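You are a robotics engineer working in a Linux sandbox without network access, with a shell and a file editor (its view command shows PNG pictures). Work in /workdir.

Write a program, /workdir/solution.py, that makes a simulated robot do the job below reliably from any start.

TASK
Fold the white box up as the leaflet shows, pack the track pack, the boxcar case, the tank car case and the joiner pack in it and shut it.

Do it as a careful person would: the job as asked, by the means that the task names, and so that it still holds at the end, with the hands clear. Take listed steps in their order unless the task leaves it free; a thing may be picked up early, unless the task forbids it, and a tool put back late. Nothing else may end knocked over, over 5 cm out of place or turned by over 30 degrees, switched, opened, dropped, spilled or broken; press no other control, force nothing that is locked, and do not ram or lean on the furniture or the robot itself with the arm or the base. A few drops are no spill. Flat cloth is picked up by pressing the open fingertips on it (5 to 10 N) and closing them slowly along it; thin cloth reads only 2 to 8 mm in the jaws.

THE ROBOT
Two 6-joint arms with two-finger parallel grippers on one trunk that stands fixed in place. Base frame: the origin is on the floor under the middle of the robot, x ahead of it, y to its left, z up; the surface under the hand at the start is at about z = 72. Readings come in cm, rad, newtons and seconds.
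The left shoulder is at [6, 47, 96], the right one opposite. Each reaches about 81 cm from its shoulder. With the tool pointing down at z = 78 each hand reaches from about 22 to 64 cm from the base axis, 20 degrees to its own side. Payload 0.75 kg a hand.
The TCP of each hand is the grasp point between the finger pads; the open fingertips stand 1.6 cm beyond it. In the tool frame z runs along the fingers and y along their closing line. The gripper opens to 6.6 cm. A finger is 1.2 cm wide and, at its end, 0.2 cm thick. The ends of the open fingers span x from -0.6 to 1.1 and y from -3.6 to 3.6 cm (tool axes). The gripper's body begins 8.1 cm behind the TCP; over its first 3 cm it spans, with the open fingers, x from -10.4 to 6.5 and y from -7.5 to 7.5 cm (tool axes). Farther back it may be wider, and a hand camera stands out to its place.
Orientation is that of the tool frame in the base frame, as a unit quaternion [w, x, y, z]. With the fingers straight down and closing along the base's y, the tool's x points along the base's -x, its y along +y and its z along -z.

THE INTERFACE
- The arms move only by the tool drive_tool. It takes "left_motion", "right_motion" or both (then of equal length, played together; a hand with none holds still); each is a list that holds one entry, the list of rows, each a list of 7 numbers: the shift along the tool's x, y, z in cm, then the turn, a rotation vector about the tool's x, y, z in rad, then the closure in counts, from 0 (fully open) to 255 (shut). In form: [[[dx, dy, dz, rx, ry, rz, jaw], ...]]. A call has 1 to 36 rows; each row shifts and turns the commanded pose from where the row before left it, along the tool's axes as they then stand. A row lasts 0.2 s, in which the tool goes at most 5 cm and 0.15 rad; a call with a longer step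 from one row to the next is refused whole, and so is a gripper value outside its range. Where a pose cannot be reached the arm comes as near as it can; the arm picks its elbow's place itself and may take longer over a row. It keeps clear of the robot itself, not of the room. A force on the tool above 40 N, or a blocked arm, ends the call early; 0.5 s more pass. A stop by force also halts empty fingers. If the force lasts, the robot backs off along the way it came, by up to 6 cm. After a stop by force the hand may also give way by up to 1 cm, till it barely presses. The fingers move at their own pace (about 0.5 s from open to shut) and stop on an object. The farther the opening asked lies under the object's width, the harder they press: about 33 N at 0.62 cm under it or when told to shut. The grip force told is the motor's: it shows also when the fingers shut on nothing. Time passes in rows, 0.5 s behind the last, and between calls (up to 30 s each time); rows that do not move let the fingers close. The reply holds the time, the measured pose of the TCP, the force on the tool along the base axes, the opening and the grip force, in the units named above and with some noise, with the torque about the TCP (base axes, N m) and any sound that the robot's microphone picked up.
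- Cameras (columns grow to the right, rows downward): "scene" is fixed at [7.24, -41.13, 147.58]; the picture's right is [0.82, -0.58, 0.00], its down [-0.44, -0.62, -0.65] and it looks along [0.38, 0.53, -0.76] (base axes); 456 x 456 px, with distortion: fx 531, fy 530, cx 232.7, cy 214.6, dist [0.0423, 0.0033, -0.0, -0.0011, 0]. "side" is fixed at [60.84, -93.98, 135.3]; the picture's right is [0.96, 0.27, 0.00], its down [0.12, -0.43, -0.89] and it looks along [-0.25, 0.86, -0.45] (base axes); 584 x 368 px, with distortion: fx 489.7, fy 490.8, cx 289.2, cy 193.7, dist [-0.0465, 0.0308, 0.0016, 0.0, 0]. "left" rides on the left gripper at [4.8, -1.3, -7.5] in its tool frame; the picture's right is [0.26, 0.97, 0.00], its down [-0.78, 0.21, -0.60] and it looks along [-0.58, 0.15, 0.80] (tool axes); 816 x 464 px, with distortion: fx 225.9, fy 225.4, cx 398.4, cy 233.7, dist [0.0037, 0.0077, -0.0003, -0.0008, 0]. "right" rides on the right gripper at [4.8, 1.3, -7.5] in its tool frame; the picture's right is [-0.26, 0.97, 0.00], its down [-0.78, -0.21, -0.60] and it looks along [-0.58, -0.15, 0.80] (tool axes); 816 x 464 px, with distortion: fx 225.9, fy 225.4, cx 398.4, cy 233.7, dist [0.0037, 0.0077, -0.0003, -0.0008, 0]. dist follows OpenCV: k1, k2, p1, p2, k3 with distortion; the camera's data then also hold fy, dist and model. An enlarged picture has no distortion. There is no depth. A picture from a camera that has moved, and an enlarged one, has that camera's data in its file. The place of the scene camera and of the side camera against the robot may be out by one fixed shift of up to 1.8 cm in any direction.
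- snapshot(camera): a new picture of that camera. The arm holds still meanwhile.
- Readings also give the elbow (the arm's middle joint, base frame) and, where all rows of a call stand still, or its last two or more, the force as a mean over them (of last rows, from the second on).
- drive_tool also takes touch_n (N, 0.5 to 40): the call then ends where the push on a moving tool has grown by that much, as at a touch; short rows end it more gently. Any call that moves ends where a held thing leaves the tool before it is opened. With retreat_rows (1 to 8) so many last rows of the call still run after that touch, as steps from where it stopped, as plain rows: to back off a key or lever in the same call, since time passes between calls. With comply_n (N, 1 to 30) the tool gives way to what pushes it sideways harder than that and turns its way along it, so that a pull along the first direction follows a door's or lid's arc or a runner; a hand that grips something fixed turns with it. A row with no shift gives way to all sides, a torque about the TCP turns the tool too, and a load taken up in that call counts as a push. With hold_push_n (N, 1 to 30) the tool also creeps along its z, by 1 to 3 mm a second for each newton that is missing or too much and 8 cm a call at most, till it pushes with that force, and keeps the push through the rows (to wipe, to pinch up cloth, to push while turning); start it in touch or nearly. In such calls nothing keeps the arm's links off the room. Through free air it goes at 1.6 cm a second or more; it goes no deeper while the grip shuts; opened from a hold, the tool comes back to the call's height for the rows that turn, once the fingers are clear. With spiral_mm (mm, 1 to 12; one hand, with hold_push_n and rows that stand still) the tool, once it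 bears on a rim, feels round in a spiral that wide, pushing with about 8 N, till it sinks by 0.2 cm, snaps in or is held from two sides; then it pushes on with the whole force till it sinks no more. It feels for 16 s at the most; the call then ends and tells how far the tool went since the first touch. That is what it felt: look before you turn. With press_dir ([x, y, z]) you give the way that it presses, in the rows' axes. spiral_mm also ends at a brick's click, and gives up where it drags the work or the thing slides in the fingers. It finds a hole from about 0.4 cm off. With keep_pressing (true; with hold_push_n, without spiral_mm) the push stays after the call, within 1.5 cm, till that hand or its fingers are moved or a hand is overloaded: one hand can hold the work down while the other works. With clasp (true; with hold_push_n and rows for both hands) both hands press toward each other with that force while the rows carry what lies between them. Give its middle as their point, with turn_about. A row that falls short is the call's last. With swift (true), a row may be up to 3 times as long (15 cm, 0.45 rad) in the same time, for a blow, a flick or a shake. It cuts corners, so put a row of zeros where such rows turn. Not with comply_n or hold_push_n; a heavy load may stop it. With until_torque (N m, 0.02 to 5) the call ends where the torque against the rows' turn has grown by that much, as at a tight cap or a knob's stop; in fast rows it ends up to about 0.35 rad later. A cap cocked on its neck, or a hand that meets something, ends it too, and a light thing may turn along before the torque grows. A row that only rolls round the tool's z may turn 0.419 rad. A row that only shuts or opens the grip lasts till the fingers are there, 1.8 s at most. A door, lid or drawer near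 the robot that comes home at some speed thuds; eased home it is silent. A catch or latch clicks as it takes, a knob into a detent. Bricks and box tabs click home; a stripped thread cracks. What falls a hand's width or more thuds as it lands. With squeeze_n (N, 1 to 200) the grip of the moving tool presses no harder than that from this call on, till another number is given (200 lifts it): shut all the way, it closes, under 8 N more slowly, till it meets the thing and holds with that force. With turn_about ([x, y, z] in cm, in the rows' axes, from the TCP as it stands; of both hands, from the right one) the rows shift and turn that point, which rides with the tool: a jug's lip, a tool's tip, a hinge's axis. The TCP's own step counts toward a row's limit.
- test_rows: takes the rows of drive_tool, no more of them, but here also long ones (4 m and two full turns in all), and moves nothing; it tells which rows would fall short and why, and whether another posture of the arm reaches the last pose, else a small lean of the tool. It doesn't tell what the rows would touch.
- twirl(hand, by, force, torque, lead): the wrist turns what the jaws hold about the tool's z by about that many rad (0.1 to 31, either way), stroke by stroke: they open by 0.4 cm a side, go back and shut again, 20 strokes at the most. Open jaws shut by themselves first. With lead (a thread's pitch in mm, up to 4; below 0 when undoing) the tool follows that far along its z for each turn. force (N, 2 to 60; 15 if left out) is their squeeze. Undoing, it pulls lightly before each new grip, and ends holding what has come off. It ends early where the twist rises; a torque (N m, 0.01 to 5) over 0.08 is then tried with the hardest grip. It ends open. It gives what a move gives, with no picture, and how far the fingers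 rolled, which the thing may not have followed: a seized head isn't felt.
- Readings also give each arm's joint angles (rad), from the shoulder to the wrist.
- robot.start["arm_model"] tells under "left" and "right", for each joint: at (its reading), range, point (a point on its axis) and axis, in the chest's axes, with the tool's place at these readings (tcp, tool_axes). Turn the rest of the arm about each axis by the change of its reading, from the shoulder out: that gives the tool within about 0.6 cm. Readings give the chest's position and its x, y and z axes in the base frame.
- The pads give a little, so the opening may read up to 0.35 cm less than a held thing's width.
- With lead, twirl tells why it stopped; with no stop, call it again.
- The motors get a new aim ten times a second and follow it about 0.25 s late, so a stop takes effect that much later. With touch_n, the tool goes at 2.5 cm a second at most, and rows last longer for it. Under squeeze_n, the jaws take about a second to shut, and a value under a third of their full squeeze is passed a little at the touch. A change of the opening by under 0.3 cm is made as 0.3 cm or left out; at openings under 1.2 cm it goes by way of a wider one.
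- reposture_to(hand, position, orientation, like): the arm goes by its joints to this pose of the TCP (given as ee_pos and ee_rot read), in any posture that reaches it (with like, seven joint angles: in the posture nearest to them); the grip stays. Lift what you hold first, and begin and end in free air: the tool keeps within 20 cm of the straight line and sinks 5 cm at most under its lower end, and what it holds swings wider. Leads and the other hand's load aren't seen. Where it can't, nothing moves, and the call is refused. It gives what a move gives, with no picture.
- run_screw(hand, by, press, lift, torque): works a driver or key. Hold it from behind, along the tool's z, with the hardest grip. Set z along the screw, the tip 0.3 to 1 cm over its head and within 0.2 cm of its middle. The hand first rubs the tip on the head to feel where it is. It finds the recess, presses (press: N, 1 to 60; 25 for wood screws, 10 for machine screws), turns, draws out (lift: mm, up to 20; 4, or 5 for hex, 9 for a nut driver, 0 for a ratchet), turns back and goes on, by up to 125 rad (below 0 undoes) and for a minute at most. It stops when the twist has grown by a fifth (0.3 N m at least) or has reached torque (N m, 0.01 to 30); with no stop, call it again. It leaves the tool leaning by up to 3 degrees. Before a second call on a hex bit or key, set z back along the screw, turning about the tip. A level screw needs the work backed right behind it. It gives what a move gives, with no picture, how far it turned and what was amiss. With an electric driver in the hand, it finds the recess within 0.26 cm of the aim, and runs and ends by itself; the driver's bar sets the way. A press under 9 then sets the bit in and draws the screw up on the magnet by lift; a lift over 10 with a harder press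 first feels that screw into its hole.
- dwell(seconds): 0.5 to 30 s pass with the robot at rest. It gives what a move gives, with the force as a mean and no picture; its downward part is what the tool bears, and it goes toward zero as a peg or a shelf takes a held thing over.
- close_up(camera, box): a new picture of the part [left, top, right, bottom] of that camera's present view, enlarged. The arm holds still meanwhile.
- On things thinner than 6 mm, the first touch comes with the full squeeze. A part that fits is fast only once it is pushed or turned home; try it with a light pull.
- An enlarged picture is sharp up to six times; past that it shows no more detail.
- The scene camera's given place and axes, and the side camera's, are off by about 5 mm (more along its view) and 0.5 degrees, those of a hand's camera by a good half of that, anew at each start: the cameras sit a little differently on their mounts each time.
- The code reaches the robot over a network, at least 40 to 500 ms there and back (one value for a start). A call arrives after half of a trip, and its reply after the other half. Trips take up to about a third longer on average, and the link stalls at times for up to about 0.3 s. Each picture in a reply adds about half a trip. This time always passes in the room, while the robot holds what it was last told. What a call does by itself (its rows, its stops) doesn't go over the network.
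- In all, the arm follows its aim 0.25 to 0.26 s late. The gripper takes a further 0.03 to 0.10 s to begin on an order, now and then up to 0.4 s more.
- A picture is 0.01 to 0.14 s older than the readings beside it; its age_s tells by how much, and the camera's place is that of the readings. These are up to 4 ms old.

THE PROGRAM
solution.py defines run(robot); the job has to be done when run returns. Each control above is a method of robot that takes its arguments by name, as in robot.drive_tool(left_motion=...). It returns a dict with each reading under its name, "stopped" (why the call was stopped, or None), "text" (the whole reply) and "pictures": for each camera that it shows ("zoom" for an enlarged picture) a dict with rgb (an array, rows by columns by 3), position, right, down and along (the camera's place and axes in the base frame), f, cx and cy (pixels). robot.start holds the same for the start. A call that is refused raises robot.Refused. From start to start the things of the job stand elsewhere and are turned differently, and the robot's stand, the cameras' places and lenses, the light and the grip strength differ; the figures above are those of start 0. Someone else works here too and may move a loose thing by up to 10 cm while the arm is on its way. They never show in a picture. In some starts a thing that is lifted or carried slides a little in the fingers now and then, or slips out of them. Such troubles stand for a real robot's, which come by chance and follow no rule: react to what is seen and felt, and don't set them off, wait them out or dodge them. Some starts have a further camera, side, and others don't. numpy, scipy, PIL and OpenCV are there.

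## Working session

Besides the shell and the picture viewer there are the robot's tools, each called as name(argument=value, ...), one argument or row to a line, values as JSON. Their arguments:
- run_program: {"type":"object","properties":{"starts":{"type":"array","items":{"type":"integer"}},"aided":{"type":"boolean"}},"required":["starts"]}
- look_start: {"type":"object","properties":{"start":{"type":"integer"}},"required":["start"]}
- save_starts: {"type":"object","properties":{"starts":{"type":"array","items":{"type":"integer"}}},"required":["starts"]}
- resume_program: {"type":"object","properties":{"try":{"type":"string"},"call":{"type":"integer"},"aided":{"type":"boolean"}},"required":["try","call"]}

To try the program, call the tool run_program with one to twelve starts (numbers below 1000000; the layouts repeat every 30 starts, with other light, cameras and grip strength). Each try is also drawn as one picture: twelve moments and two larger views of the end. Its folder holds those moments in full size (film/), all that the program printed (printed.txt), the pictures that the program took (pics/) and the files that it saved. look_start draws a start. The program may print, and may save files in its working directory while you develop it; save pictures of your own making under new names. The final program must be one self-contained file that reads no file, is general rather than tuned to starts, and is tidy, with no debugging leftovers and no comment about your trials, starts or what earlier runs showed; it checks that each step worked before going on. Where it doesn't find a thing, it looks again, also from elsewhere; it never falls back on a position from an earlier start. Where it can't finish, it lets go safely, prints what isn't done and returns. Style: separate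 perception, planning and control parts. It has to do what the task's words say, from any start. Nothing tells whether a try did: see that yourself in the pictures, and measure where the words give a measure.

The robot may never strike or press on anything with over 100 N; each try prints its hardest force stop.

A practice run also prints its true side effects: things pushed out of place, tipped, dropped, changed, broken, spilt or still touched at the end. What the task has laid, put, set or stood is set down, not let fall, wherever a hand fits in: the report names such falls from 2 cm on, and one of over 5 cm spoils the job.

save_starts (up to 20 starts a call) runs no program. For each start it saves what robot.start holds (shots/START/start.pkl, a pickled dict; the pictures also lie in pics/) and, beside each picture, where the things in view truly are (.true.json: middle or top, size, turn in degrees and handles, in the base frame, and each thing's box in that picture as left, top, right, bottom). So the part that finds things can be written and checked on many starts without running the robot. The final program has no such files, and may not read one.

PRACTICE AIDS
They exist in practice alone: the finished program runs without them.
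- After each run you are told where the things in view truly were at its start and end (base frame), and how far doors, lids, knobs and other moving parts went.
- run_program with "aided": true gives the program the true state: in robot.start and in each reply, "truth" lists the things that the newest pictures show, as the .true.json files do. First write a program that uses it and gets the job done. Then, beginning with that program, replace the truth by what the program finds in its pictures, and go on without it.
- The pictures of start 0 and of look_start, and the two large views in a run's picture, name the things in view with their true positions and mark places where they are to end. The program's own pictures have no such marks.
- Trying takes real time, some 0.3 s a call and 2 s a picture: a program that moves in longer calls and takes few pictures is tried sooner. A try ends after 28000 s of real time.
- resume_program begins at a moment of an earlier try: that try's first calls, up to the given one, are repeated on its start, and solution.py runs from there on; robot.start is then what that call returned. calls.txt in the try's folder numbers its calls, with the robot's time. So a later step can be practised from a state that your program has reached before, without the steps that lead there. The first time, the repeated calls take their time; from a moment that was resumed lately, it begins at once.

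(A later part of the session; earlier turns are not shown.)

```bash
cd /workdir; sed -n 1,400p dev/f/c_planning.py
```

```text
# ======================================================================================================================
# Planning
# ======================================================================================================================

JAW = np.array([(0.9, 0.2, 0), (-0.2, 0.2, 0), (1.7, 1.2, -3.5), (-1.4, 1.2, -3.5), (2.5, 2.3, -7), (-2.5, 2.3, -7)])
BODY = np.r_[grid([-2.4, 2.4], [-7.2, 7.2], [-10.5]), grid([-10.4, 6.5], [-2, 2], [-9.7]), [(-12, 0, -14), (6.5, 0, -13)],
             grid([-3.3, 3.3], [-3.3, 3.3], [-15, -22])]
PLACES = grid(np.arange(28, 57, 1.5), np.arange(-8, 42, 2.0), np.arange(-40, 46, 5.0))
EASY, FAIR = 2.5, 0.9
# The creases of the box as it stands open.
UPRIGHT = {**dict.fromkeys(PANELS, 90), 'back wall': 37, 'lid': 8, 'lid flap': 50}
# Where the packs are meant to lie in the box: u, v and turn.
PLAN = {'track pack': (-5.0, 0.0, 90), 'boxcar case': (-0.15, -2.35, 90), 'tank car case': (4.9, -2.35, 90),
        'joiner pack': (2.4, 4.5, 0)}


def hand_points(w):
    jaw = JAW + [0, w / 2, 0]
    return np.r_[jaw, jaw * [1, -1, 1], BODY]


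def leaning(box, lean, side=0.0):
    """Closing along v, with the fingers pointing toward +v by `lean` and toward +u by `side`."""
    return box.R @ turn(Y, -side) @ turn(X, lean) @ DOWN


def lifted(goal, height):
    return {**goal, 'p': goal['p'] + height * Z}


def backed(goal, distance):
    return {**goal, 'p': goal['p'] - distance * goal['R'][:, 2]}


def apart(hands, other):
    """Roughly how far each of a stack of hands (as points) is from another hand."""
    return np.linalg.norm(hands[..., None, :] - other, axis=-1).min((1, 2)) - 4


def crowding(goals, other):
    """By how much a hand at any of these goals comes too near to the other hand at its goal."""
    hands = np.array([goal['p'] + hand_points(goal.get('w', 0)) @ goal['R'].T for goal in [other, *goals]])
    return max(0, 0.3 - apart(hands[1:], hands[0]).min())


class Way:
    """One way for the hands to do a step. `poses` lists, arm by arm, the poses that decide whether it can be done."""

    cost, limit = 0.0, EASY

    def __init__(self, **choices):
        vars(self).update(choices)

    @classmethod
    def all(cls, **choices):
        return [cls(**dict(zip(choices, values))) for values in itertools.product(*choices.values())]


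class Drag(Way):
    """The open fingertips press on the flat blank to drag it."""

    def pose(self, box, z=0.1):
        return dict(p=box.at(0, 5, z), R=box.R @ turn(Z, self.spin) @ DOWN, w=OPEN)

    def poses(self, box):
        return [(self.arm, [self.pose(box, 6), self.pose(box)])]


class Push(Way):
    """The open fingertips stand at an edge of the board, just above the table, to push the board or to stop it."""

    @property
    def cost(self):
        return abs(self.tilt - 20) / 100

    @property
    def inward(self):
        return turn(Z, self.board.place[2] + self.edge) @ X

    def pose(self, depth=0.0, z=0.0):
        (far, wide), sideways = np.roll(self.board.size[:2], self.edge // 90) / 2, cross(Z, self.inward)
        point = self.board.place * [1, 1, 0] + (depth - far) * self.inward + self.along * (wide - 4) * sideways
        R = tool(self.flip * sideways, turn(sideways, -self.tilt) @ -Z)
        tip = JAW[:2] @ R.T
        return dict(p=point - (tip @ self.inward).max() * self.inward + (z + 0.3 - tip[:, 2].min()) * Z, R=R, w=OPEN)

    def reaches(self):
        return [self.pose(-1, 6), self.pose(-1), self.pose(self.distance)]


class Pinch(Way):
    """The jaws hold a standing side wall (`side` is 1 for the right one); `roll` lifts that side of the box."""

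    @property
    def cost(self):
        return abs(self.lean) / 60 + 0.2 * (self.arm.name == 'right')

    def pose(self, box, z=3.3, roll=0.0):
        raised = turn(box.R[:, 1], -self.side * roll)
        return dict(p=box.at(-9.1 * self.side, self.v) + raised @ box.R @ [18.2 * self.side, 0, z],
                    R=raised @ box.R @ turn(X, self.lean) @ tool(self.flip * X))

    def poses(self, box):
        return [(self.arm, [dict(self.pose(box, z), w=3.0) for z in (7.5, 3.3)])]


class Straddle(Way):
    """One fingertip holds the card down inside a crease that lies on the table; the other one bends the flap up."""

    @property
    def cost(self):
        return abs(self.along) / 20 + 0.8 * (self.arm.name == 'right')

    def aim(self, box):
        _, pivot, out, outline = PANELS[self.name]
        self.length = ((np.array(outline) - pivot) @ out).max()
        self.out = box.R @ [*out, 0]
        self.axis = cross(self.out, Z)
        self.crease = box.at(*pivot) + self.along * self.axis
        return self

    def tool(self, roll):
        return turn(self.axis, roll) @ tool(self.flip * self.out)

    def pose(self, inside, roll, span, z=0.0):
        """The inner fingertip stands `inside` the crease, the outer one `span` from it along the ray at `roll`."""
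        ray = turn(self.axis, roll) @ self.out
        return dict(p=self.crease - inside * self.out + z * Z + ray * span / 2, R=self.tool(roll))

    def release(self, inside, roll, span):
        """The jaws open to `span`, then all the way as the hand stands up and stops pressing."""
        return [dict(self.pose(inside, roll, span), w=span), dict(self.pose(inside, 1, OPEN), w=OPEN),
                dict(self.pose(inside, 1, OPEN, 0.6), F=0 * Z)]

    def poses(self, box):
        self.aim(box)
        keys = ((0.7, -3, OPEN, 7), (0.7, -3, OPEN, 0), (1.2, 16, 6, 0), (2.5, 26, 4.5, 0), (3.3, 36, 3, 0), (1.2, 46, 5.8, 0),
                (3.3, 46, 1, 0))
        return [(self.arm, [dict(self.pose(*key), w=key[2]) for key in keys])]


class Pin(Way):
    """The shut fingertips hold the flat front flap down, away from the ears on `side`."""

    @property
    def cost(self):
        return self.tilt / 100

    def pose(self, box):
        R = box.R @ turn(Z, self.toward) @ turn(Y, -self.tilt) @ DOWN
        return dict(p=box.at(-7.2 * self.side, -17.8, 0.2), R=R, w=0.0)

    def poses(self, box):
        return [(self.arm, [lifted(self.pose(box), 6), self.pose(box)])]


class Twist(Way):
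    """The jaws hold an ear from above and swing it round its crease, while the other hand pins the box."""

    def cost(self):
        return self.pin.cost + crowding([self.pose(Box(), angle) for angle in range(-30, 161, 10)], self.pin.pose(Box()))

    @property
    def name(self):
        return f"{'right' if self.side > 0 else 'left'} {'back' if self.end > 0 else 'front'} ear"

    def pose(self, box, angle, z=3.3):
        way = box.R @ [-self.side * sind(angle), self.end * cosd(angle), 0]
        return dict(p=box.at(9.1 * self.side, 8.22 * self.end, z) + 4.3 * way, R=tool(self.flip * cross(Z, way)))

    def poses(self, box):
        swing = [dict(self.pose(box, *key), w=2.5) for key in ((-33, 7.5), (-33,), (30,), (95,), (164,))]
        return [(self.arm, swing), *self.pin.poses(box)]


class Curl(Way):
    """The left hand holds the box by its right wall; the right one curls the front flap over and squeezes it home.

    Each key: the share of the way from the box's first place to its second, u and v (from the crease) and z of the
    inner fingertip, the tool's lean and side tilt, and the opening.
    """

    UNDER = (0, 5.5, -12.5, 2.0, 45, 0, 0), (0, 5.5, -9.9, 2.0, 45, 0, 0)
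    RISE = (0, 5, -9, 3, 45, 0, 0), (0.15, 4, -7.5, 4.3, 45, 0, 0), (0.4, 3, -5.5, 6.2, 45, 0, 1.5), (0.7, 1.5, -3, 7.8, 45, 0, 3)
    OVER = ((1, 0, -0.3, 8.6, 45, 0, 4.6), (1, 0, 1.4, 8.3, 45, 0, 4.6), (1, 0, 2.8, 7.3, 45, 0, 4.6),
            (1, 0, 3.5, 5.4, 40, 0.23, 4.7), (1, 0, 3.3, 3.8, 25, 0.55, 3.75), (1, 0, 2.9, 2.4, 10, 0.9, 3.05),
            (1, 0, 2.4, 1.8, 0, 1, 2.5))
    TILT = 16

    def cost(self):
        near = crowding([self.pose(Box(), key) for key in self.RISE + self.OVER], self.pinch.pose(Box()))
        return abs(self.tilt - 22) / 15 + self.pinch.cost + near

    def pose(self, box, key):
        _, u, v, z, lean, side, w = key
        R = leaning(box, lean, side * self.tilt)
        return dict(p=box.at(u, v - 8.45, z) - R[:, 1] * w / 2, R=R, w=w)

    def jaws(self, box, w, z):
        return self.pose(box, (1, 0, w - 0.08, z, 0, 1, w))

    def poses(self, box):
        if self.first:
            held = [dict(self.pinch.pose(box, 7.5), w=3.0)] + [dict(self.pinch.pose(box, roll=r), w=0.0) for r in (0, self.TILT)]
            return [(self.pinch.arm, held), (self.arm, [self.pose(box, key) for key in self.UNDER])]
        keys = [self.pose(box, key) for key in self.OVER[::2]] + [self.jaws(box, 2.5, 0.9)]
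        return [(self.pinch.arm, [dict(self.pinch.pose(box, z), w=3.0) for z in (3.3, 7.5)]), (self.arm, keys)]


class Lid(Way):
    """A way in which the left hand's shut fingertips push the lid from behind."""

    @staticmethod
    def push(box, wall, lid, clear=0.0):
        lean = np.interp(wall + lid, [30, 90, 180], [-62, -50, -25])
        return dict(p=box.but({'back wall': wall, 'lid': lid}).on('lid', 0, 27, -0.2 - clear), R=leaning(box, lean), w=0.0)

    def behind(self, box):
        """Where these fingertips come down, beyond the lid's end."""
        return dict(self.push(box, 0, 0), p=box.at(*self.BEHIND))


class Scoop(Lid):
    """The right hand pitches the box by its front wall, so that the left one gets under the lid."""

    BEHIND, PITCH = (0, 37, 4.5), 16

    @property
    def cost(self):
        return abs(self.tilt - 25) / 15

    def clamp(self, box, pitch=0.0, z=2.8):
        pitched = turn(box.R[:, 0], pitch)
        return dict(p=box.at(0, -8.5) + pitched @ box.R @ [0, 0.3, z], R=pitched @ leaning(box, 0, self.tilt))

    def poses(self, box):
        pushes = [self.behind(box)] + [self.push(box, *key) for key in ((20, 0), (55, 0), (90, 0), (90, 25))]
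        clamps = [dict(self.clamp(box, *key), w=2.5) for key in ((0, 7.5), (0, 2.8), (self.PITCH, 2.8))]
        return [(self.left, pushes), (self.right, clamps)]


class Shut(Lid):
    """The left hand lowers the lid and straddles its hinge; the right one bends the tuck flap in and presses.

    `gape` is the lid's angle above the level.
    """

    BEHIND = 0, 32, 6

    @property
    def cost(self):
        return self.tilt / 40

    def stop(self, box, v=-8.7, z=3.6):
        return dict(p=box.at(0, v, z), R=leaning(box, 50), w=0.0)

    @staticmethod
    def hinge(box, gape=20):
        shape = box.but({'back wall': 87, 'lid': 93 - gape})
        front, rear = shape.on('lid', 0, 19, -HALF_CARD), shape.on('back wall', 0, 12.05, -HALF_CARD)
        _, v, z = (front - rear) @ box.R
        return dict(p=(front + rear) / 2, R=leaning(box, -np.degrees(np.arctan2(z, -v))), w=np.hypot(v, z))

    def astride(self, box, lean, w):
        """With the front fingertip where `hinge` has it."""
        goal, R = self.hinge(box), leaning(box, lean)
        return dict(p=goal['p'] - goal['R'][:, 1] * goal['w'] / 2 + R[:, 1] * w / 2, R=R, w=w)

    def vee(self, box, gape, tuck, wall=86.3):
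        shape = box.but({'back wall': wall, 'lid': 180 - wall - gape, 'lid flap': tuck})
        top, front = shape.on('lid', 0, 27, -HALF_CARD), shape.on('lid flap', 0, 32.8, -HALF_CARD)
        _, v, z = (top - front) @ box.R
        R = box.R @ turn(X, np.degrees(np.arctan2(z, v))) @ turn(Y, -self.tilt) @ DOWN
        return dict(p=(top + front) / 2, R=R, w=np.hypot(v, z))

    def press(self, box, lean, w, sink=0.0):
        """With the upper fingertip where the last `vee` has it."""
        goal, R = self.vee(box, 11.5, 106), box.R @ turn(X, lean) @ turn(Y, -self.tilt) @ DOWN
        return dict(p=goal['p'] + goal['R'][:, 1] * goal['w'] / 2 - R[:, 1] * w / 2 - sink * Z, R=R, w=w)

    def poses(self, box):
        pushes = [self.behind(box)] + [self.push(box, *key) for key in ((20, 0), (90, 0), (90, 40), (90, 74))]
        pushes += [self.astride(box, -8, 0.0), self.astride(box, -8, OPEN), self.hinge(box)]
        touch = self.vee(box, 20, min(47, box['lid flap'] or 47))
        tucks = [self.stop(box), self.stop(box, -13.5, 10), backed(touch, 3.5), touch, self.vee(box, 11.5, 106)]
        return [(self.left, pushes), (self.right, tucks + [self.press(box, 15, 6.5, 2.3)])]


class Stow(Way):
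    """A pack is taken with the fingers leaning along its length, and set down at a spot (u, v) in the box."""

    DEPTH, CARRY = 0.8, 11.0

    @property
    def spin(self):
        return PLAN[self.name][2]

    @property
    def width(self):
        return self.pack.size[1 if self.spin else 0]

    @property
    def cost(self):
        swept = abs(self.spot[1] - np.sign(self.lean) * (4.5 * sind(abs(self.lean)) + 2) / cosd(self.lean))
        return abs(self.lean) / 100 + abs(self.roll) / 12 + 0.4 * (self.arm.name == 'left') + 9 * (swept > 7.6)

    def take(self, z=0.0, pack=None):
        (x, y, yaw), base = (pack or self.pack).place, (pack or self.pack).base
        R = turn(Z, yaw - self.spin + self.half) @ turn(Y, self.roll) @ turn(X, self.lean) @ tool(self.flip * X)
        play = 1.0 if base == FLOOR else 2.2
        return dict(p=np.array([x, y, base + self.DEPTH + z]), R=R, w=min(OPEN, self.width + play))

    def put(self, box, z=0.0):
        return dict(p=box.at(*self.spot, FLOOR + self.DEPTH + z), R=box.R @ turn(X, self.lean) @ tool(self.flip * X))

    def laid(self, box):
        return self.pack.at(box.at(*self.spot) + (box['yaw'] + self.spin) * Z, FLOOR)

    def reaches(self):
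        return [self.take(z) for z in (0, 3, 6, self.CARRY)]

    def poses(self, box):
        return [(self.arm, [dict(self.put(box, z), w=self.width + 0.6) for z in (self.CARRY, 5, 0)])]


class Rake(Way):
    """The fingertips press on a pack's top to draw it to where it is easier to take."""

    @property
    def cost(self):
        return self.tilt / 100

    def pose(self, z=0.0):
        p = np.r_[self.pack.place[:2], self.pack.top + z]
        return dict(p=p, R=turn(Z, heading(p - self.arm.kin.shoulder)) @ turn(Y, -self.tilt) @ DOWN, w=1.0)

    def reaches(self):
        return [self.pose(z) for z in (0.5, 5)]


def footprint(pack, box):
    """The middle and the half size of the upright rectangle round a pack, in the box's frame."""
    points = box.local(pack.outline())[:, :2]
    return (points.max(0) + points.min(0)) / 2, np.ptp(points, axis=0) / 2


def leeway(middle, half):
    """How far such a rectangle keeps from where the wings, the tuck flap and the back ears need room."""
    return (np.array([8.2, 7.7]) - half - np.abs(middle - [0, 0.3])).min(-1)


def planned(name):
    """The rectangle that a pack is meant to take up."""
    *middle, spin = PLAN[name]
    return np.array(middle), PACKS[name].size[[1, 0] if spin else [0, 1]] / 2


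def stray(name, pack, box):
    """How far a pack's rectangle differs from the planned one."""
    return np.abs(np.subtract(footprint(pack, box), planned(name))).sum()


def layout(packed, box):
    """Spots for the packs that are not in the box yet, near to the planned ones, and the least gap that they leave."""
    names = [name for name in PACKS if name not in packed]
    middles, halves = np.array([planned(name) for name in names]).reshape(-1, 2, 2).swapaxes(0, 1)
    spots, chance = middles, np.random.default_rng(0)
    for spread in 5, 3, 1.5, 0.8, 0.4, 0.2, 0.1:
        tries = np.r_[[spots], spots + spread * chance.normal(size=(20000, *spots.shape))]
        others, gaps = [footprint(pack, box) for pack in packed.values()], [np.full(len(tries), EASY)]
        for middle, half in zip(np.swapaxes(tries, 0, 1), halves):
            gaps += [leeway(middle, half), *((np.abs(middle - m) - half - h).max(-1) for m, h in others)]
            others.append((middle, half))
        strain = np.maximum(1.1 - np.array(gaps), 0)
        best = np.argmin((strain ** 2).sum(0) + 0.02 * np.linalg.norm(tries - middles, axis=2).sum(1))
        spots = tries[best]
    return dict(zip(names, spots)), np.array(gaps)[:, best].min()


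class Room:
    """What stands around the work: the table's edge, the wall, the leaflet, the board, the packs and the robot's deck."""

    def __init__(self, edge, wall, leaflet):
        self.edge, self.wall, self.leaflet, self.slabs = edge, wall, Box(*leaflet), {}

    def packed(self):
        return {name: slab for name, slab in self.slabs.items() if slab.base == FLOOR}

    def unpacked(self):
        return [name for name in PACKS if name not in self.packed()]

    def gaps(self, points, ignore=()):
        """Roughly how far each point is from the nearest of these things, but for the packs in the box."""
        x, y, z = np.moveaxis(points, -1, 0)
        a, b, _ = np.moveaxis(self.leaflet.local(points), -1, 0)
        deck = np.maximum(x - 18, z - 11.7)
        gaps = [np.where((z < 5.8) & (x > 9), np.maximum(deck, 1), deck), self.wall - y,
                np.maximum(np.maximum(0.45 * z - 0.9 * a, np.abs(b) - 21), z - 26.5)]
```

```bash
cd /workdir; sed -n 400,750p dev/f/c_planning.py
```

```text
                np.maximum(np.maximum(0.45 * z - 0.9 * a, np.abs(b) - 21), z - 26.5)]
        gaps += [np.maximum(slab.outside(points), 2 * (z - slab.top))
                 for name, slab in self.slabs.items() if name not in ignore and slab.base != FLOOR]
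        return np.min(gaps, 0)

    def ease(self, arm, p, R, w, ignore=()):
        """How much room an arm has in each of a stack of poses: cm, or tenths of a rad at its joints. And the joints."""
        q = arm.kin.inverse(p, R)
        ease = np.minimum(np.minimum(10 * arm.kin.margin(q), 1.3 * arm.kin.slack(q)), EASY)
        fine = ease > -0.5
        points = p[fine][:, None] + hand_points(w) @ np.swapaxes(R[fine], 1, 2)
        footing = np.where(points[..., 2] < 0.5, points[..., 0] - self.edge, EASY)
        ease[fine] = np.minimum(ease[fine], np.minimum(self.gaps(points, ignore), footing).min(1, initial=EASY))
        return ease, q

    def rate(self, way, places, paths, ignore=()):
        """How well a way would do with the frame of its paths at each of these places."""
        ratings = np.full(len(places), EASY if way.cost < EASY else -1)
        spins = Rotation.from_euler('z', places[:, 2:], degrees=True).as_matrix()
        for arm, goals in paths:
            last = np.full((len(places), 6), np.nan)
            for goal in goals:
                live = np.flatnonzero(ratings > -0.5)
                p = spins[live] @ goal['p'] + places[live] * [1, 1, 0]
                ease, q = self.ease(arm, p, spins[live] @ goal['R'], goal['w'], ignore)
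                ratings[live] = np.minimum(ratings[live], np.where((np.abs(q - last[live]) > 2.3).any(1), -1, ease))
                last[live] = q
        return np.minimum(np.where(ratings > 0, ratings * (1 - way.cost / EASY), ratings - way.cost), way.limit)

    def fitness(self, way, box, places=None):
        """How well a way would do with the box at each of these places, or where it is."""
        ratings = self.rate(way, box.place[None] if places is None else places, way.poses(box.moved((0, 0, 0))))
        return ratings[0] if places is None else ratings

    def holding(self, box):
        """This room with the open box among the things that stand in it."""
        room = copy.copy(self)
        room.slabs = {**self.slabs, 'box': Slab((18.6, 17.2, 5.3), place=box.place),
                      'lid': Slab((18, 18, 17), place=box.at(0, 19) + box['yaw'] * Z)}
        return room

    def access(self, way, moves=np.zeros((1, 3))):
        """How well a way can get at its pack, after each of these shifts and turns of it."""
        middle = way.pack.place * [1, 1, 0]
        goals = [{**goal, 'p': goal['p'] - middle} for goal in way.reaches()]
        ignore = self.slabs if way.pack.base == FLOOR else ['board', way.name]
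        return self.rate(way, middle + moves, [(way.arm, goals)], ignore)

    def finger_room(self, way, box):
        """How far the open fingers keep from the walls and from the other packs, as they take a pack in the box."""
        goal = way.take()
        points = goal['p'] + hand_points(goal['w']) @ goal['R'].T
        points = points[points[:, 2] < 5.3]
        gaps = [pack.outside(points[points[:, 2] < pack.top]).min()
                for name, pack in self.packed().items() if name != way.name]
        return min([leeway(box.local(points)[:, :2], 0).min() + 0.6, *gaps])

    def gains(self, stows, moves):
        """How well the best of the stows could take its pack after each move, less a little for the move's length."""
        ratings = np.max([self.access(stow, moves) for stow in stows], 0, initial=-1)
        return np.minimum(ratings, 1.5) - np.linalg.norm(moves[:, :2], axis=1) / 40

    def relaying(self, grasps, stows):
        """How well a pack can be laid elsewhere for one of the stows to take it, by which grasp, and the pack there."""
        name, pack = grasps[0].name, grasps[0].pack
        places = grid(np.arange(22, 64, 1.5), np.arange(-24, 26, 1.5), [0])
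        places = around(pack.place[2] * Z, (0, 0, 180), (1, 1, 22.5))[:, None] + places
        places = places.reshape(-1, 3)
        rims = placed(pack.rim()[::3], places) * [1, 1, 0]
        beside = self.slabs['board'].outside(rims)
        on_board = beside.max(1) < -0.8
        on_table = (beside.min(1) > 1.5) & (rims[..., 0].min(1) > self.edge + 2)
        fine = np.flatnonzero((on_board | on_table) & (self.gaps(rims, [name, 'board']).min(1) > 2))
        gains = self.gains(stows, places[fine] - pack.place)
        fine, gains = fine[gains > 0], gains[gains > 0]
        if not len(fine):
            return 0.0, None, None
        merit = np.minimum(gains, [self.access(grasp, places[fine] - pack.place) for grasp in grasps])
        way, best = np.unravel_index((merit + 0.1 * gains).argmax(), merit.shape)
        return merit[way, best], grasps[way], pack.at(places[fine[best]], BOARD.top * on_board[fine[best]])

    def raking(self, rakes, stows):
        """How well a pack can be drawn to where one of the stows takes it, by which rake, and the pack there."""
        name, pack, shifts = rakes[0].name, rakes[0].pack, around(0, (15, 15, 0), (1.5, 1.5, 1))
        lengths, ends = np.linalg.norm(shifts, axis=1), pack.place * [1, 1, 0] + shifts
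        none, ignore = lengths.argmin(), [name, 'board'] if pack.base > 0 else [name]
        start, *later = (self.gaps(pack.outline() * [1, 1, 0] + t * shifts[:, None], ignore).min(1)
                         for t in np.linspace(0, 1, 7))
        footing = -self.slabs['board'].outside(ends) - 2 if pack.base > 0 else ends[:, 0] - self.edge - 6
        free = (np.min(later, 0) > np.minimum(start, 0.6) - 0.1) & (footing > min(0, footing[none])) & (lengths > 2.5)
        reaches = np.array([self.access(way, shifts) for way in rakes])
        reaches, gains = np.minimum(reaches, reaches[:, none, None]), self.gains(stows, shifts)
        merit = np.where(free, np.minimum(gains, 2 * reaches), 0)
        way, best = np.unravel_index((merit + 0.1 * gains * (merit > 0)).argmax(), merit.shape)
        return merit[way, best], rakes[way], pack.at(pack.place + shifts[best], pack.base)

    def push(self, ways, direction, point):
        """Of the ways to push the board, an easy one in about this direction and near to this point."""
        ways = [way for way in ways if way.inward @ unit(direction) > 0.5]
        merits = [min(1, self.rate(way, np.zeros((1, 3)), [(way.arm, way.reaches())], self.slabs)[0])
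                  * (way.inward @ direction) / np.linalg.norm(way.pose()['p'] - point + 4 * Z) for way in ways]
        if max(merits) < 0:
            raise Trouble('no hand can reach the board')
        return ways[np.argmax(merits)]

    def ample(self, needs, box):
        """Whether there is a place for the box that meets the needs with ease."""
        places = PLACES[self.space(box, PLACES) > 1.5]
        for ways in needs:
            places = places[self.best(ways, box, places) > 1.5] if len(places) else places
        return len(places) > 0

    def best(self, ways, box, places=None):
        return np.max([self.fitness(way, box, places) for way in ways], 0)

    def choose(self, ways, box):
        ratings = [self.fitness(way, box) for way in ways]
        if max(ratings, default=-1) < 0:
            raise Trouble('no hand can reach the work')
        return ways[np.argmax(ratings)]

    def space(self, box, places):
        """How much room the box itself has at each place."""
        points = border(box.moved((0, 0, 0)))[::3]
        return np.minimum(self.gaps(placed(points, places)).min(1), places[:, 0] - self.edge - 4)

    def standing(self, needs, box):
        """How well the needs (each a list of ways to choose from) are met with the box where it is."""
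        return min(self.space(box, box.place[None])[0] + 1, *(self.best(ways, box) for ways in needs))

    def prospects(self, box, needs, movers, places):
        """Those of the places that meet the needs, and how well, counting the move to each of them."""
        if isinstance(movers[0], Drag):
            places = np.unique(places * [1, 1, 0] + box['yaw'] * Z, axis=0)
        ratings = self.space(box, places) + 1
        for ways in needs:
            ratings = np.minimum(ratings, self.best(ways, box, places))
            places, ratings = places[ratings > 0], ratings[ratings > 0]
            if not len(places):
                return places, ratings
        reaches = [np.minimum(self.fitness(way, box), self.fitness(way, box, places)) for way in movers]
        cramp = max(0, 1.5 - self.space(box, box.place[None])[0])
        spaces = [self.space(box, places + (box.place - places) * t) + cramp * t + 0.4 * (t > 0)
                  for t in (0, 0.25, 0.5, 0.75)]
        return places, np.min([ratings, 2 * np.max(reaches, 0), *spaces], 0)

    def site(self, box, needs, movers, wishes=(), near=None, staying=0.4):
        """Where the box should be to meet the needs, and if it can the wishes too."""
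        places, ratings = self.prospects(box, needs, movers, PLACES)
        if len(places) and ratings.max() < 1.5:
            finer = [around(place, (1, 1.5, 2.5), (0.5, 0.5, 2.5)) for place in places[np.argsort(-ratings)[:6]]]
            places, ratings = self.prospects(box, needs, movers, np.concatenate([places, *finer]))
        places, ratings = np.r_[[box.place], places], np.r_[self.standing(needs, box), ratings]
        if ratings.max() <= 0:
            raise Trouble('there is no room for the next step')
        distances = np.linalg.norm((places - (box.place if near is None else near)) * [1, 1, 0.3], axis=1)
        merit = np.minimum(ratings, 2) - distances / 40
        merit[0] += staying * min(1, 1.5 * ratings[0])
        for wish in filter(None, wishes):
            merit += 0.4 * (ratings > 1.2) * (self.best(wish, box, places) > FAIR)
        return places[np.argmax(np.where(ratings > 0, merit, -np.inf))]


def overhead(hands, box, gap):
    """Whether each of a stack of hands (as points) keeps `gap` above whatever of the box is near it."""
    tall = border(box)[::3]
    tall = tall[tall[:, 2] > hands[..., 2].min() - gap]
    near = np.linalg.norm(hands[..., None, :2] - tall[:, :2], axis=-1) < 7
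    return ~(near & (hands[..., None, 2] < tall[:, 2] + gap)).any((1, 2))


def route(room, box, arm, goal, other):
    """Goals that lead the hand up, across by its joints and down to the goal, clear of the room, box and other hand."""
    w, middle = goal.get('w', arm.w), np.array([35, 28 if arm.name == 'left' else -24])

    def above(p, R, height, inward):
        for extra in (0, 2, 4, 7, 11):
            point = np.r_[p[:2] + inward * (middle - p[:2]), max(p[2], height)] + extra * unit(arm.kin.shoulder - p)
            q = arm.kin.inverse(point, R)
            if arm.kin.margin(q) > -0.02:
                return [dict(q=q, w=w)]
        return []

    def clearance(stops):
        path = [a['q'] + (b['q'] - a['q']) * t for a, b in zip(stops, stops[1:]) for t in np.linspace(0, 1, 9)]
        hands = np.array([p + hand_points(max(w, arm.w)) @ R.T for p, R in map(arm.kin.forward, path)])
        gap = min(room.gaps(hands).min(), hands[..., 2].min() - 3, apart(hands, other).min(), 1.5)
        return gap - 2 * (not overhead(hands, box, 1.5).all())

    ends, options = ((arm.p, arm.R), (goal['p'], goal['R'])), []
    for height, inward in (7, 0), (10, 0), (15, 0), (12, 0.4), (22, 0), (22, 0.4), (22, 0.8), (29, 0.4), (29, 0.8):
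        stops = above(*ends[0], height, 0) + above(*ends[1], height, 0)
        if len(stops) == 2:
            stops[1:1] = [stop for end in ends if inward for stop in above(*end, height, inward)]
            options.append((clearance(stops) - 0.01 * len(options), stops))
            if options[-1][0] > 1.2:
                break
    if not options:
        raise Trouble(f'the {arm.name} hand finds no way to {np.round(goal["p"])}')
    first, *rest = max(options, key=lambda option: option[0])[1]
    return [dict(p=arm.kin.forward(first['q'])[0], F=0 * Z), *rest, goal]


class Lookouts:
    """Poses from which an arm can look at the table."""

    def __init__(self, arm, room):
        p = grid(np.arange(24, 63, 6.0), np.arange(-34, 56, 6.0), (9.5, 16, 23, 30))
        bearings = Rotation.from_euler('z', np.arctan2(*(p - arm.kin.shoulder).T[1::-1])[:, None]).as_matrix()
        stances = [turn(Z, swing) @ turn(Y, -tilt) @ DOWN @ turn(Z, spin) for spin in range(-150, 151, 50)
                   for tilt, swing in ((0, 0), (25, 0), (25, 55), (25, -55), (45, 0), (45, 35), (45, -35))]
        p, R = np.tile(p, (len(stances), 1)), np.concatenate([bearings @ stance for stance in stances])
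        ease, q = room.ease(arm, p, R, OPEN)
        hands = p[:, None] + hand_points(OPEN) @ np.swapaxes(R, 1, 2)
        fine = (ease > 2) & (hands[..., 2].min(1) > 7.5) & (np.abs(q[:, 3]) < 1.3)
        self.arm, self.p, self.R, self.q, self.hands = arm, p[fine], R[fine], q[fine], hands[fine]

    def sights(self, points, sample):
        """From each pose: the lines of sight to these points, and which of them a view like `sample` would show."""
        position, axes = self.arm.eye.seat
        lines = (points - (self.p + self.R @ position)[:, None]).astype(np.float32)
        pixels = sample.project(lines @ (self.R @ axes).astype(np.float32), (np.float32(0), np.eye(3, dtype=np.float32)))
        inner = np.pad(~sample.fingers[12:-12, 12:-12], 12)
        return lines, sample.pick(inner, pixels)

    def seconds(self, q):
        change = np.abs(self.q - q)
        return np.maximum(3 * change[:, :3].sum(1), change[:, 3:].sum(1))

    def pick(self, merit, box, taken):
        """The best pose that keeps off the box and off the other hand."""
        for k in np.argsort(-merit)[:600]:
            if overhead(self.hands[k:k + 1], box, 2.5)[0] and apart(self.hands[k:k + 1], taken)[0] > 8:
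                return k
        raise Trouble(f'the {self.arm.name} hand has nowhere to look from')

    def goals(self, picks):
        return [dict(p=self.p[k], R=self.R[k], w=OPEN) for k in picks]

    def varied(self, box, sample, count):
        """Views of the flat blank in postures as unlike as can be."""
        _, seen = self.sights(placed(flat_outline()[0][::3], box.place[None])[0], sample)
        counts = seen.sum(1) * (self.p[:, 2] < 25)
        fine = np.flatnonzero(counts >= min(24, np.percentile(counts, 92)))
        q = self.q[fine] * [2, 2, 2, 1, 1, 0.6]
        picks = [np.linalg.norm(q - q.mean(0), axis=1).argmin()]
        while len(picks) < count:
            picks.append(np.linalg.norm(q[:, None] - q[picks], axis=2).min(1).argmax())
        rest, order = list(fine[picks]), []
        while rest:
            order.append(rest.pop(self.seconds(self.q[order[-1]] if order else self.arm.q)[rest].argmin()))
        return self.goals(order)

    def telling(self, box, names, sample, taken, earlier):
        """Two more overviews that tell most about the box's place and the named creases, for the way that they take."""
        use = np.flatnonzero((RIM | family(['wall top', 'lid'])) & ~buried(box))[::4]
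        points, R = border(box)[use], frames(box)[0][BORDER_PANEL[use]]
        outs = np.einsum('nij,nj->ni', R, BORDER_OUT[use])
        nudges = {'x': 0.1, 'y': 0.1, 'yaw': 0.5, **dict.fromkeys(names, 1.5)}
        motions = np.array([border(box.but({key: box[key] + size}))[use] - points for key, size in nudges.items()], np.float32)
        lines, seen = self.sights(points, sample)
        ranges, planes = np.linalg.norm(lines, axis=2), np.cross(lines, np.cross(outs, R[..., 2]).astype(np.float32))
        level = (np.abs(R[:, 2, 2]) > 0.6) & ((lines * R[..., 2]).sum(2) * np.sign(R[:, 2, 2]) < -0.4 * ranges)
        seen &= (ranges > 17) & (level | RIM[use] & ((lines * outs).sum(2) < -0.45 * ranges))
        gains = seen / np.hypot(ranges / 300, 0.1) / (np.linalg.norm(planes, axis=2) + 0.3 * ranges)
        J = np.einsum('cni,kni->ckn', planes * gains[..., None], motions)
        facts, known, picks = J @ np.swapaxes(J, 1, 2), np.eye(len(nudges)), []
        overview = 6 * (seen * np.minimum(1, 35 / ranges)).mean(1)
        for _ in range(2):
            merit = overview + np.linalg.slogdet(known + facts)[1] * 3 / len(nudges)
            merit -= 0.3 * self.seconds(self.q[picks[-1]] if picks else self.arm.q)
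            for p in [*earlier, *self.p[picks]]:
                merit[np.linalg.norm(self.p - p, axis=1) < 10] = -np.inf
            picks.append(self.pick(merit, box, taken))
            known = known + facts[picks[-1]]
        return self.goals(picks)

    def over(self, points, box, sample, taken, count):
        """Steep views of as many of these points as can be had, from places apart."""
        lines, seen = self.sights(points, sample)
        ranges, picks = np.linalg.norm(lines, axis=2), []
        worth = seen * (-lines[..., 2] / ranges) * np.minimum(1, 28 / ranges)
        need = np.ones(len(points))
        for _ in range(count):
            merit = worth @ need / len(points) - 0.015 * self.seconds(self.q[picks[-1]] if picks else self.arm.q)
            for k in picks:
                merit[np.linalg.norm(self.p - self.p[k], axis=1) < 10] = -np.inf
            picks.append(self.pick(merit, box, taken))
            need = need * (1 - 0.6 * worth[picks[-1]])
        return self.goals(picks)


class Repertoire:
    """All the ways to choose from, step by step."""

    def __init__(self, left, right):
        self.left, self.right, self.arms = left, right, (left, right)

    def movers(self, box):
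        sides = [side for side, name in ((1, 'right side'), (-1, 'left side')) if box[name] > 70]
        if not sides:
            return Drag.all(arm=self.arms, spin=(0, 90, 180, 270))
        if box['back wall'] + box['lid'] > 70:
            return Pinch.all(arm=self.arms, side=sides, v=[-4], lean=(25, 40), flip=(1, -1))
        return Pinch.all(arm=self.arms, side=sides, v=(-4, 4), lean=(0, -25, 25), flip=(1, -1))

    def straddles(self, name):
        span = 5 if name == 'lid flap' else 3
        return Straddle.all(arm=self.arms, name=[name], along=(0, -span, span), flip=(1, -1))

    def twists(self, side, end):
        pins = Pin.all(arm=[self.right], side=[side], toward=(45, 70) if side > 0 else (60, 85, 110, 130), tilt=(20, 35, 48))
        return Twist.all(arm=[self.left], side=[side], end=[end], flip=(1, -1), pin=pins)

    def curls(self, first, pinches=None):
        pinches = pinches or Pinch.all(arm=[self.left], side=[1], v=(3, 5), lean=[0], flip=(1, -1))
        return Curl.all(arm=[self.right], first=[first], pinch=pinches, tilt=(22,) if first else (22, 30))

    def scoops(self):
        return Scoop.all(left=[self.left], right=[self.right], tilt=(25, 35))

    def shuts(self):
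        return Shut.all(left=[self.left], right=[self.right], tilt=(0, 12, 24))

    @staticmethod
    def pushes(arm, board, distance):
        return Push.all(arm=[arm], board=[board], distance=[distance], edge=(0, 90, 180, 270),
                        along=np.linspace(-1, 1, 9), tilt=(0, 15, 30, 45), flip=(1, -1))

    def stows(self, name, pack, spot):
        return Stow.all(arm=self.arms, name=[name], pack=[pack], spot=[spot], lean=(0, 15, -15, 30, -30),
                        flip=(1, -1), half=(0, 180), roll=(0, 8, -8))

    def puts(self, name, pack, spot):
        return [way for way in self.stows(name, pack, spot) if not way.roll]

    def loading(self):
        """What is needed of the place where the box is packed and then shut."""
        return [self.shuts(), *(self.puts(name, pack, PLAN[name][:2])[::2] for name, pack in PACKS.items())]

    def rakes(self, name, pack):
        return Rake.all(arm=self.arms, name=[name], pack=[pack], tilt=(0, 15, 30, 45))
```

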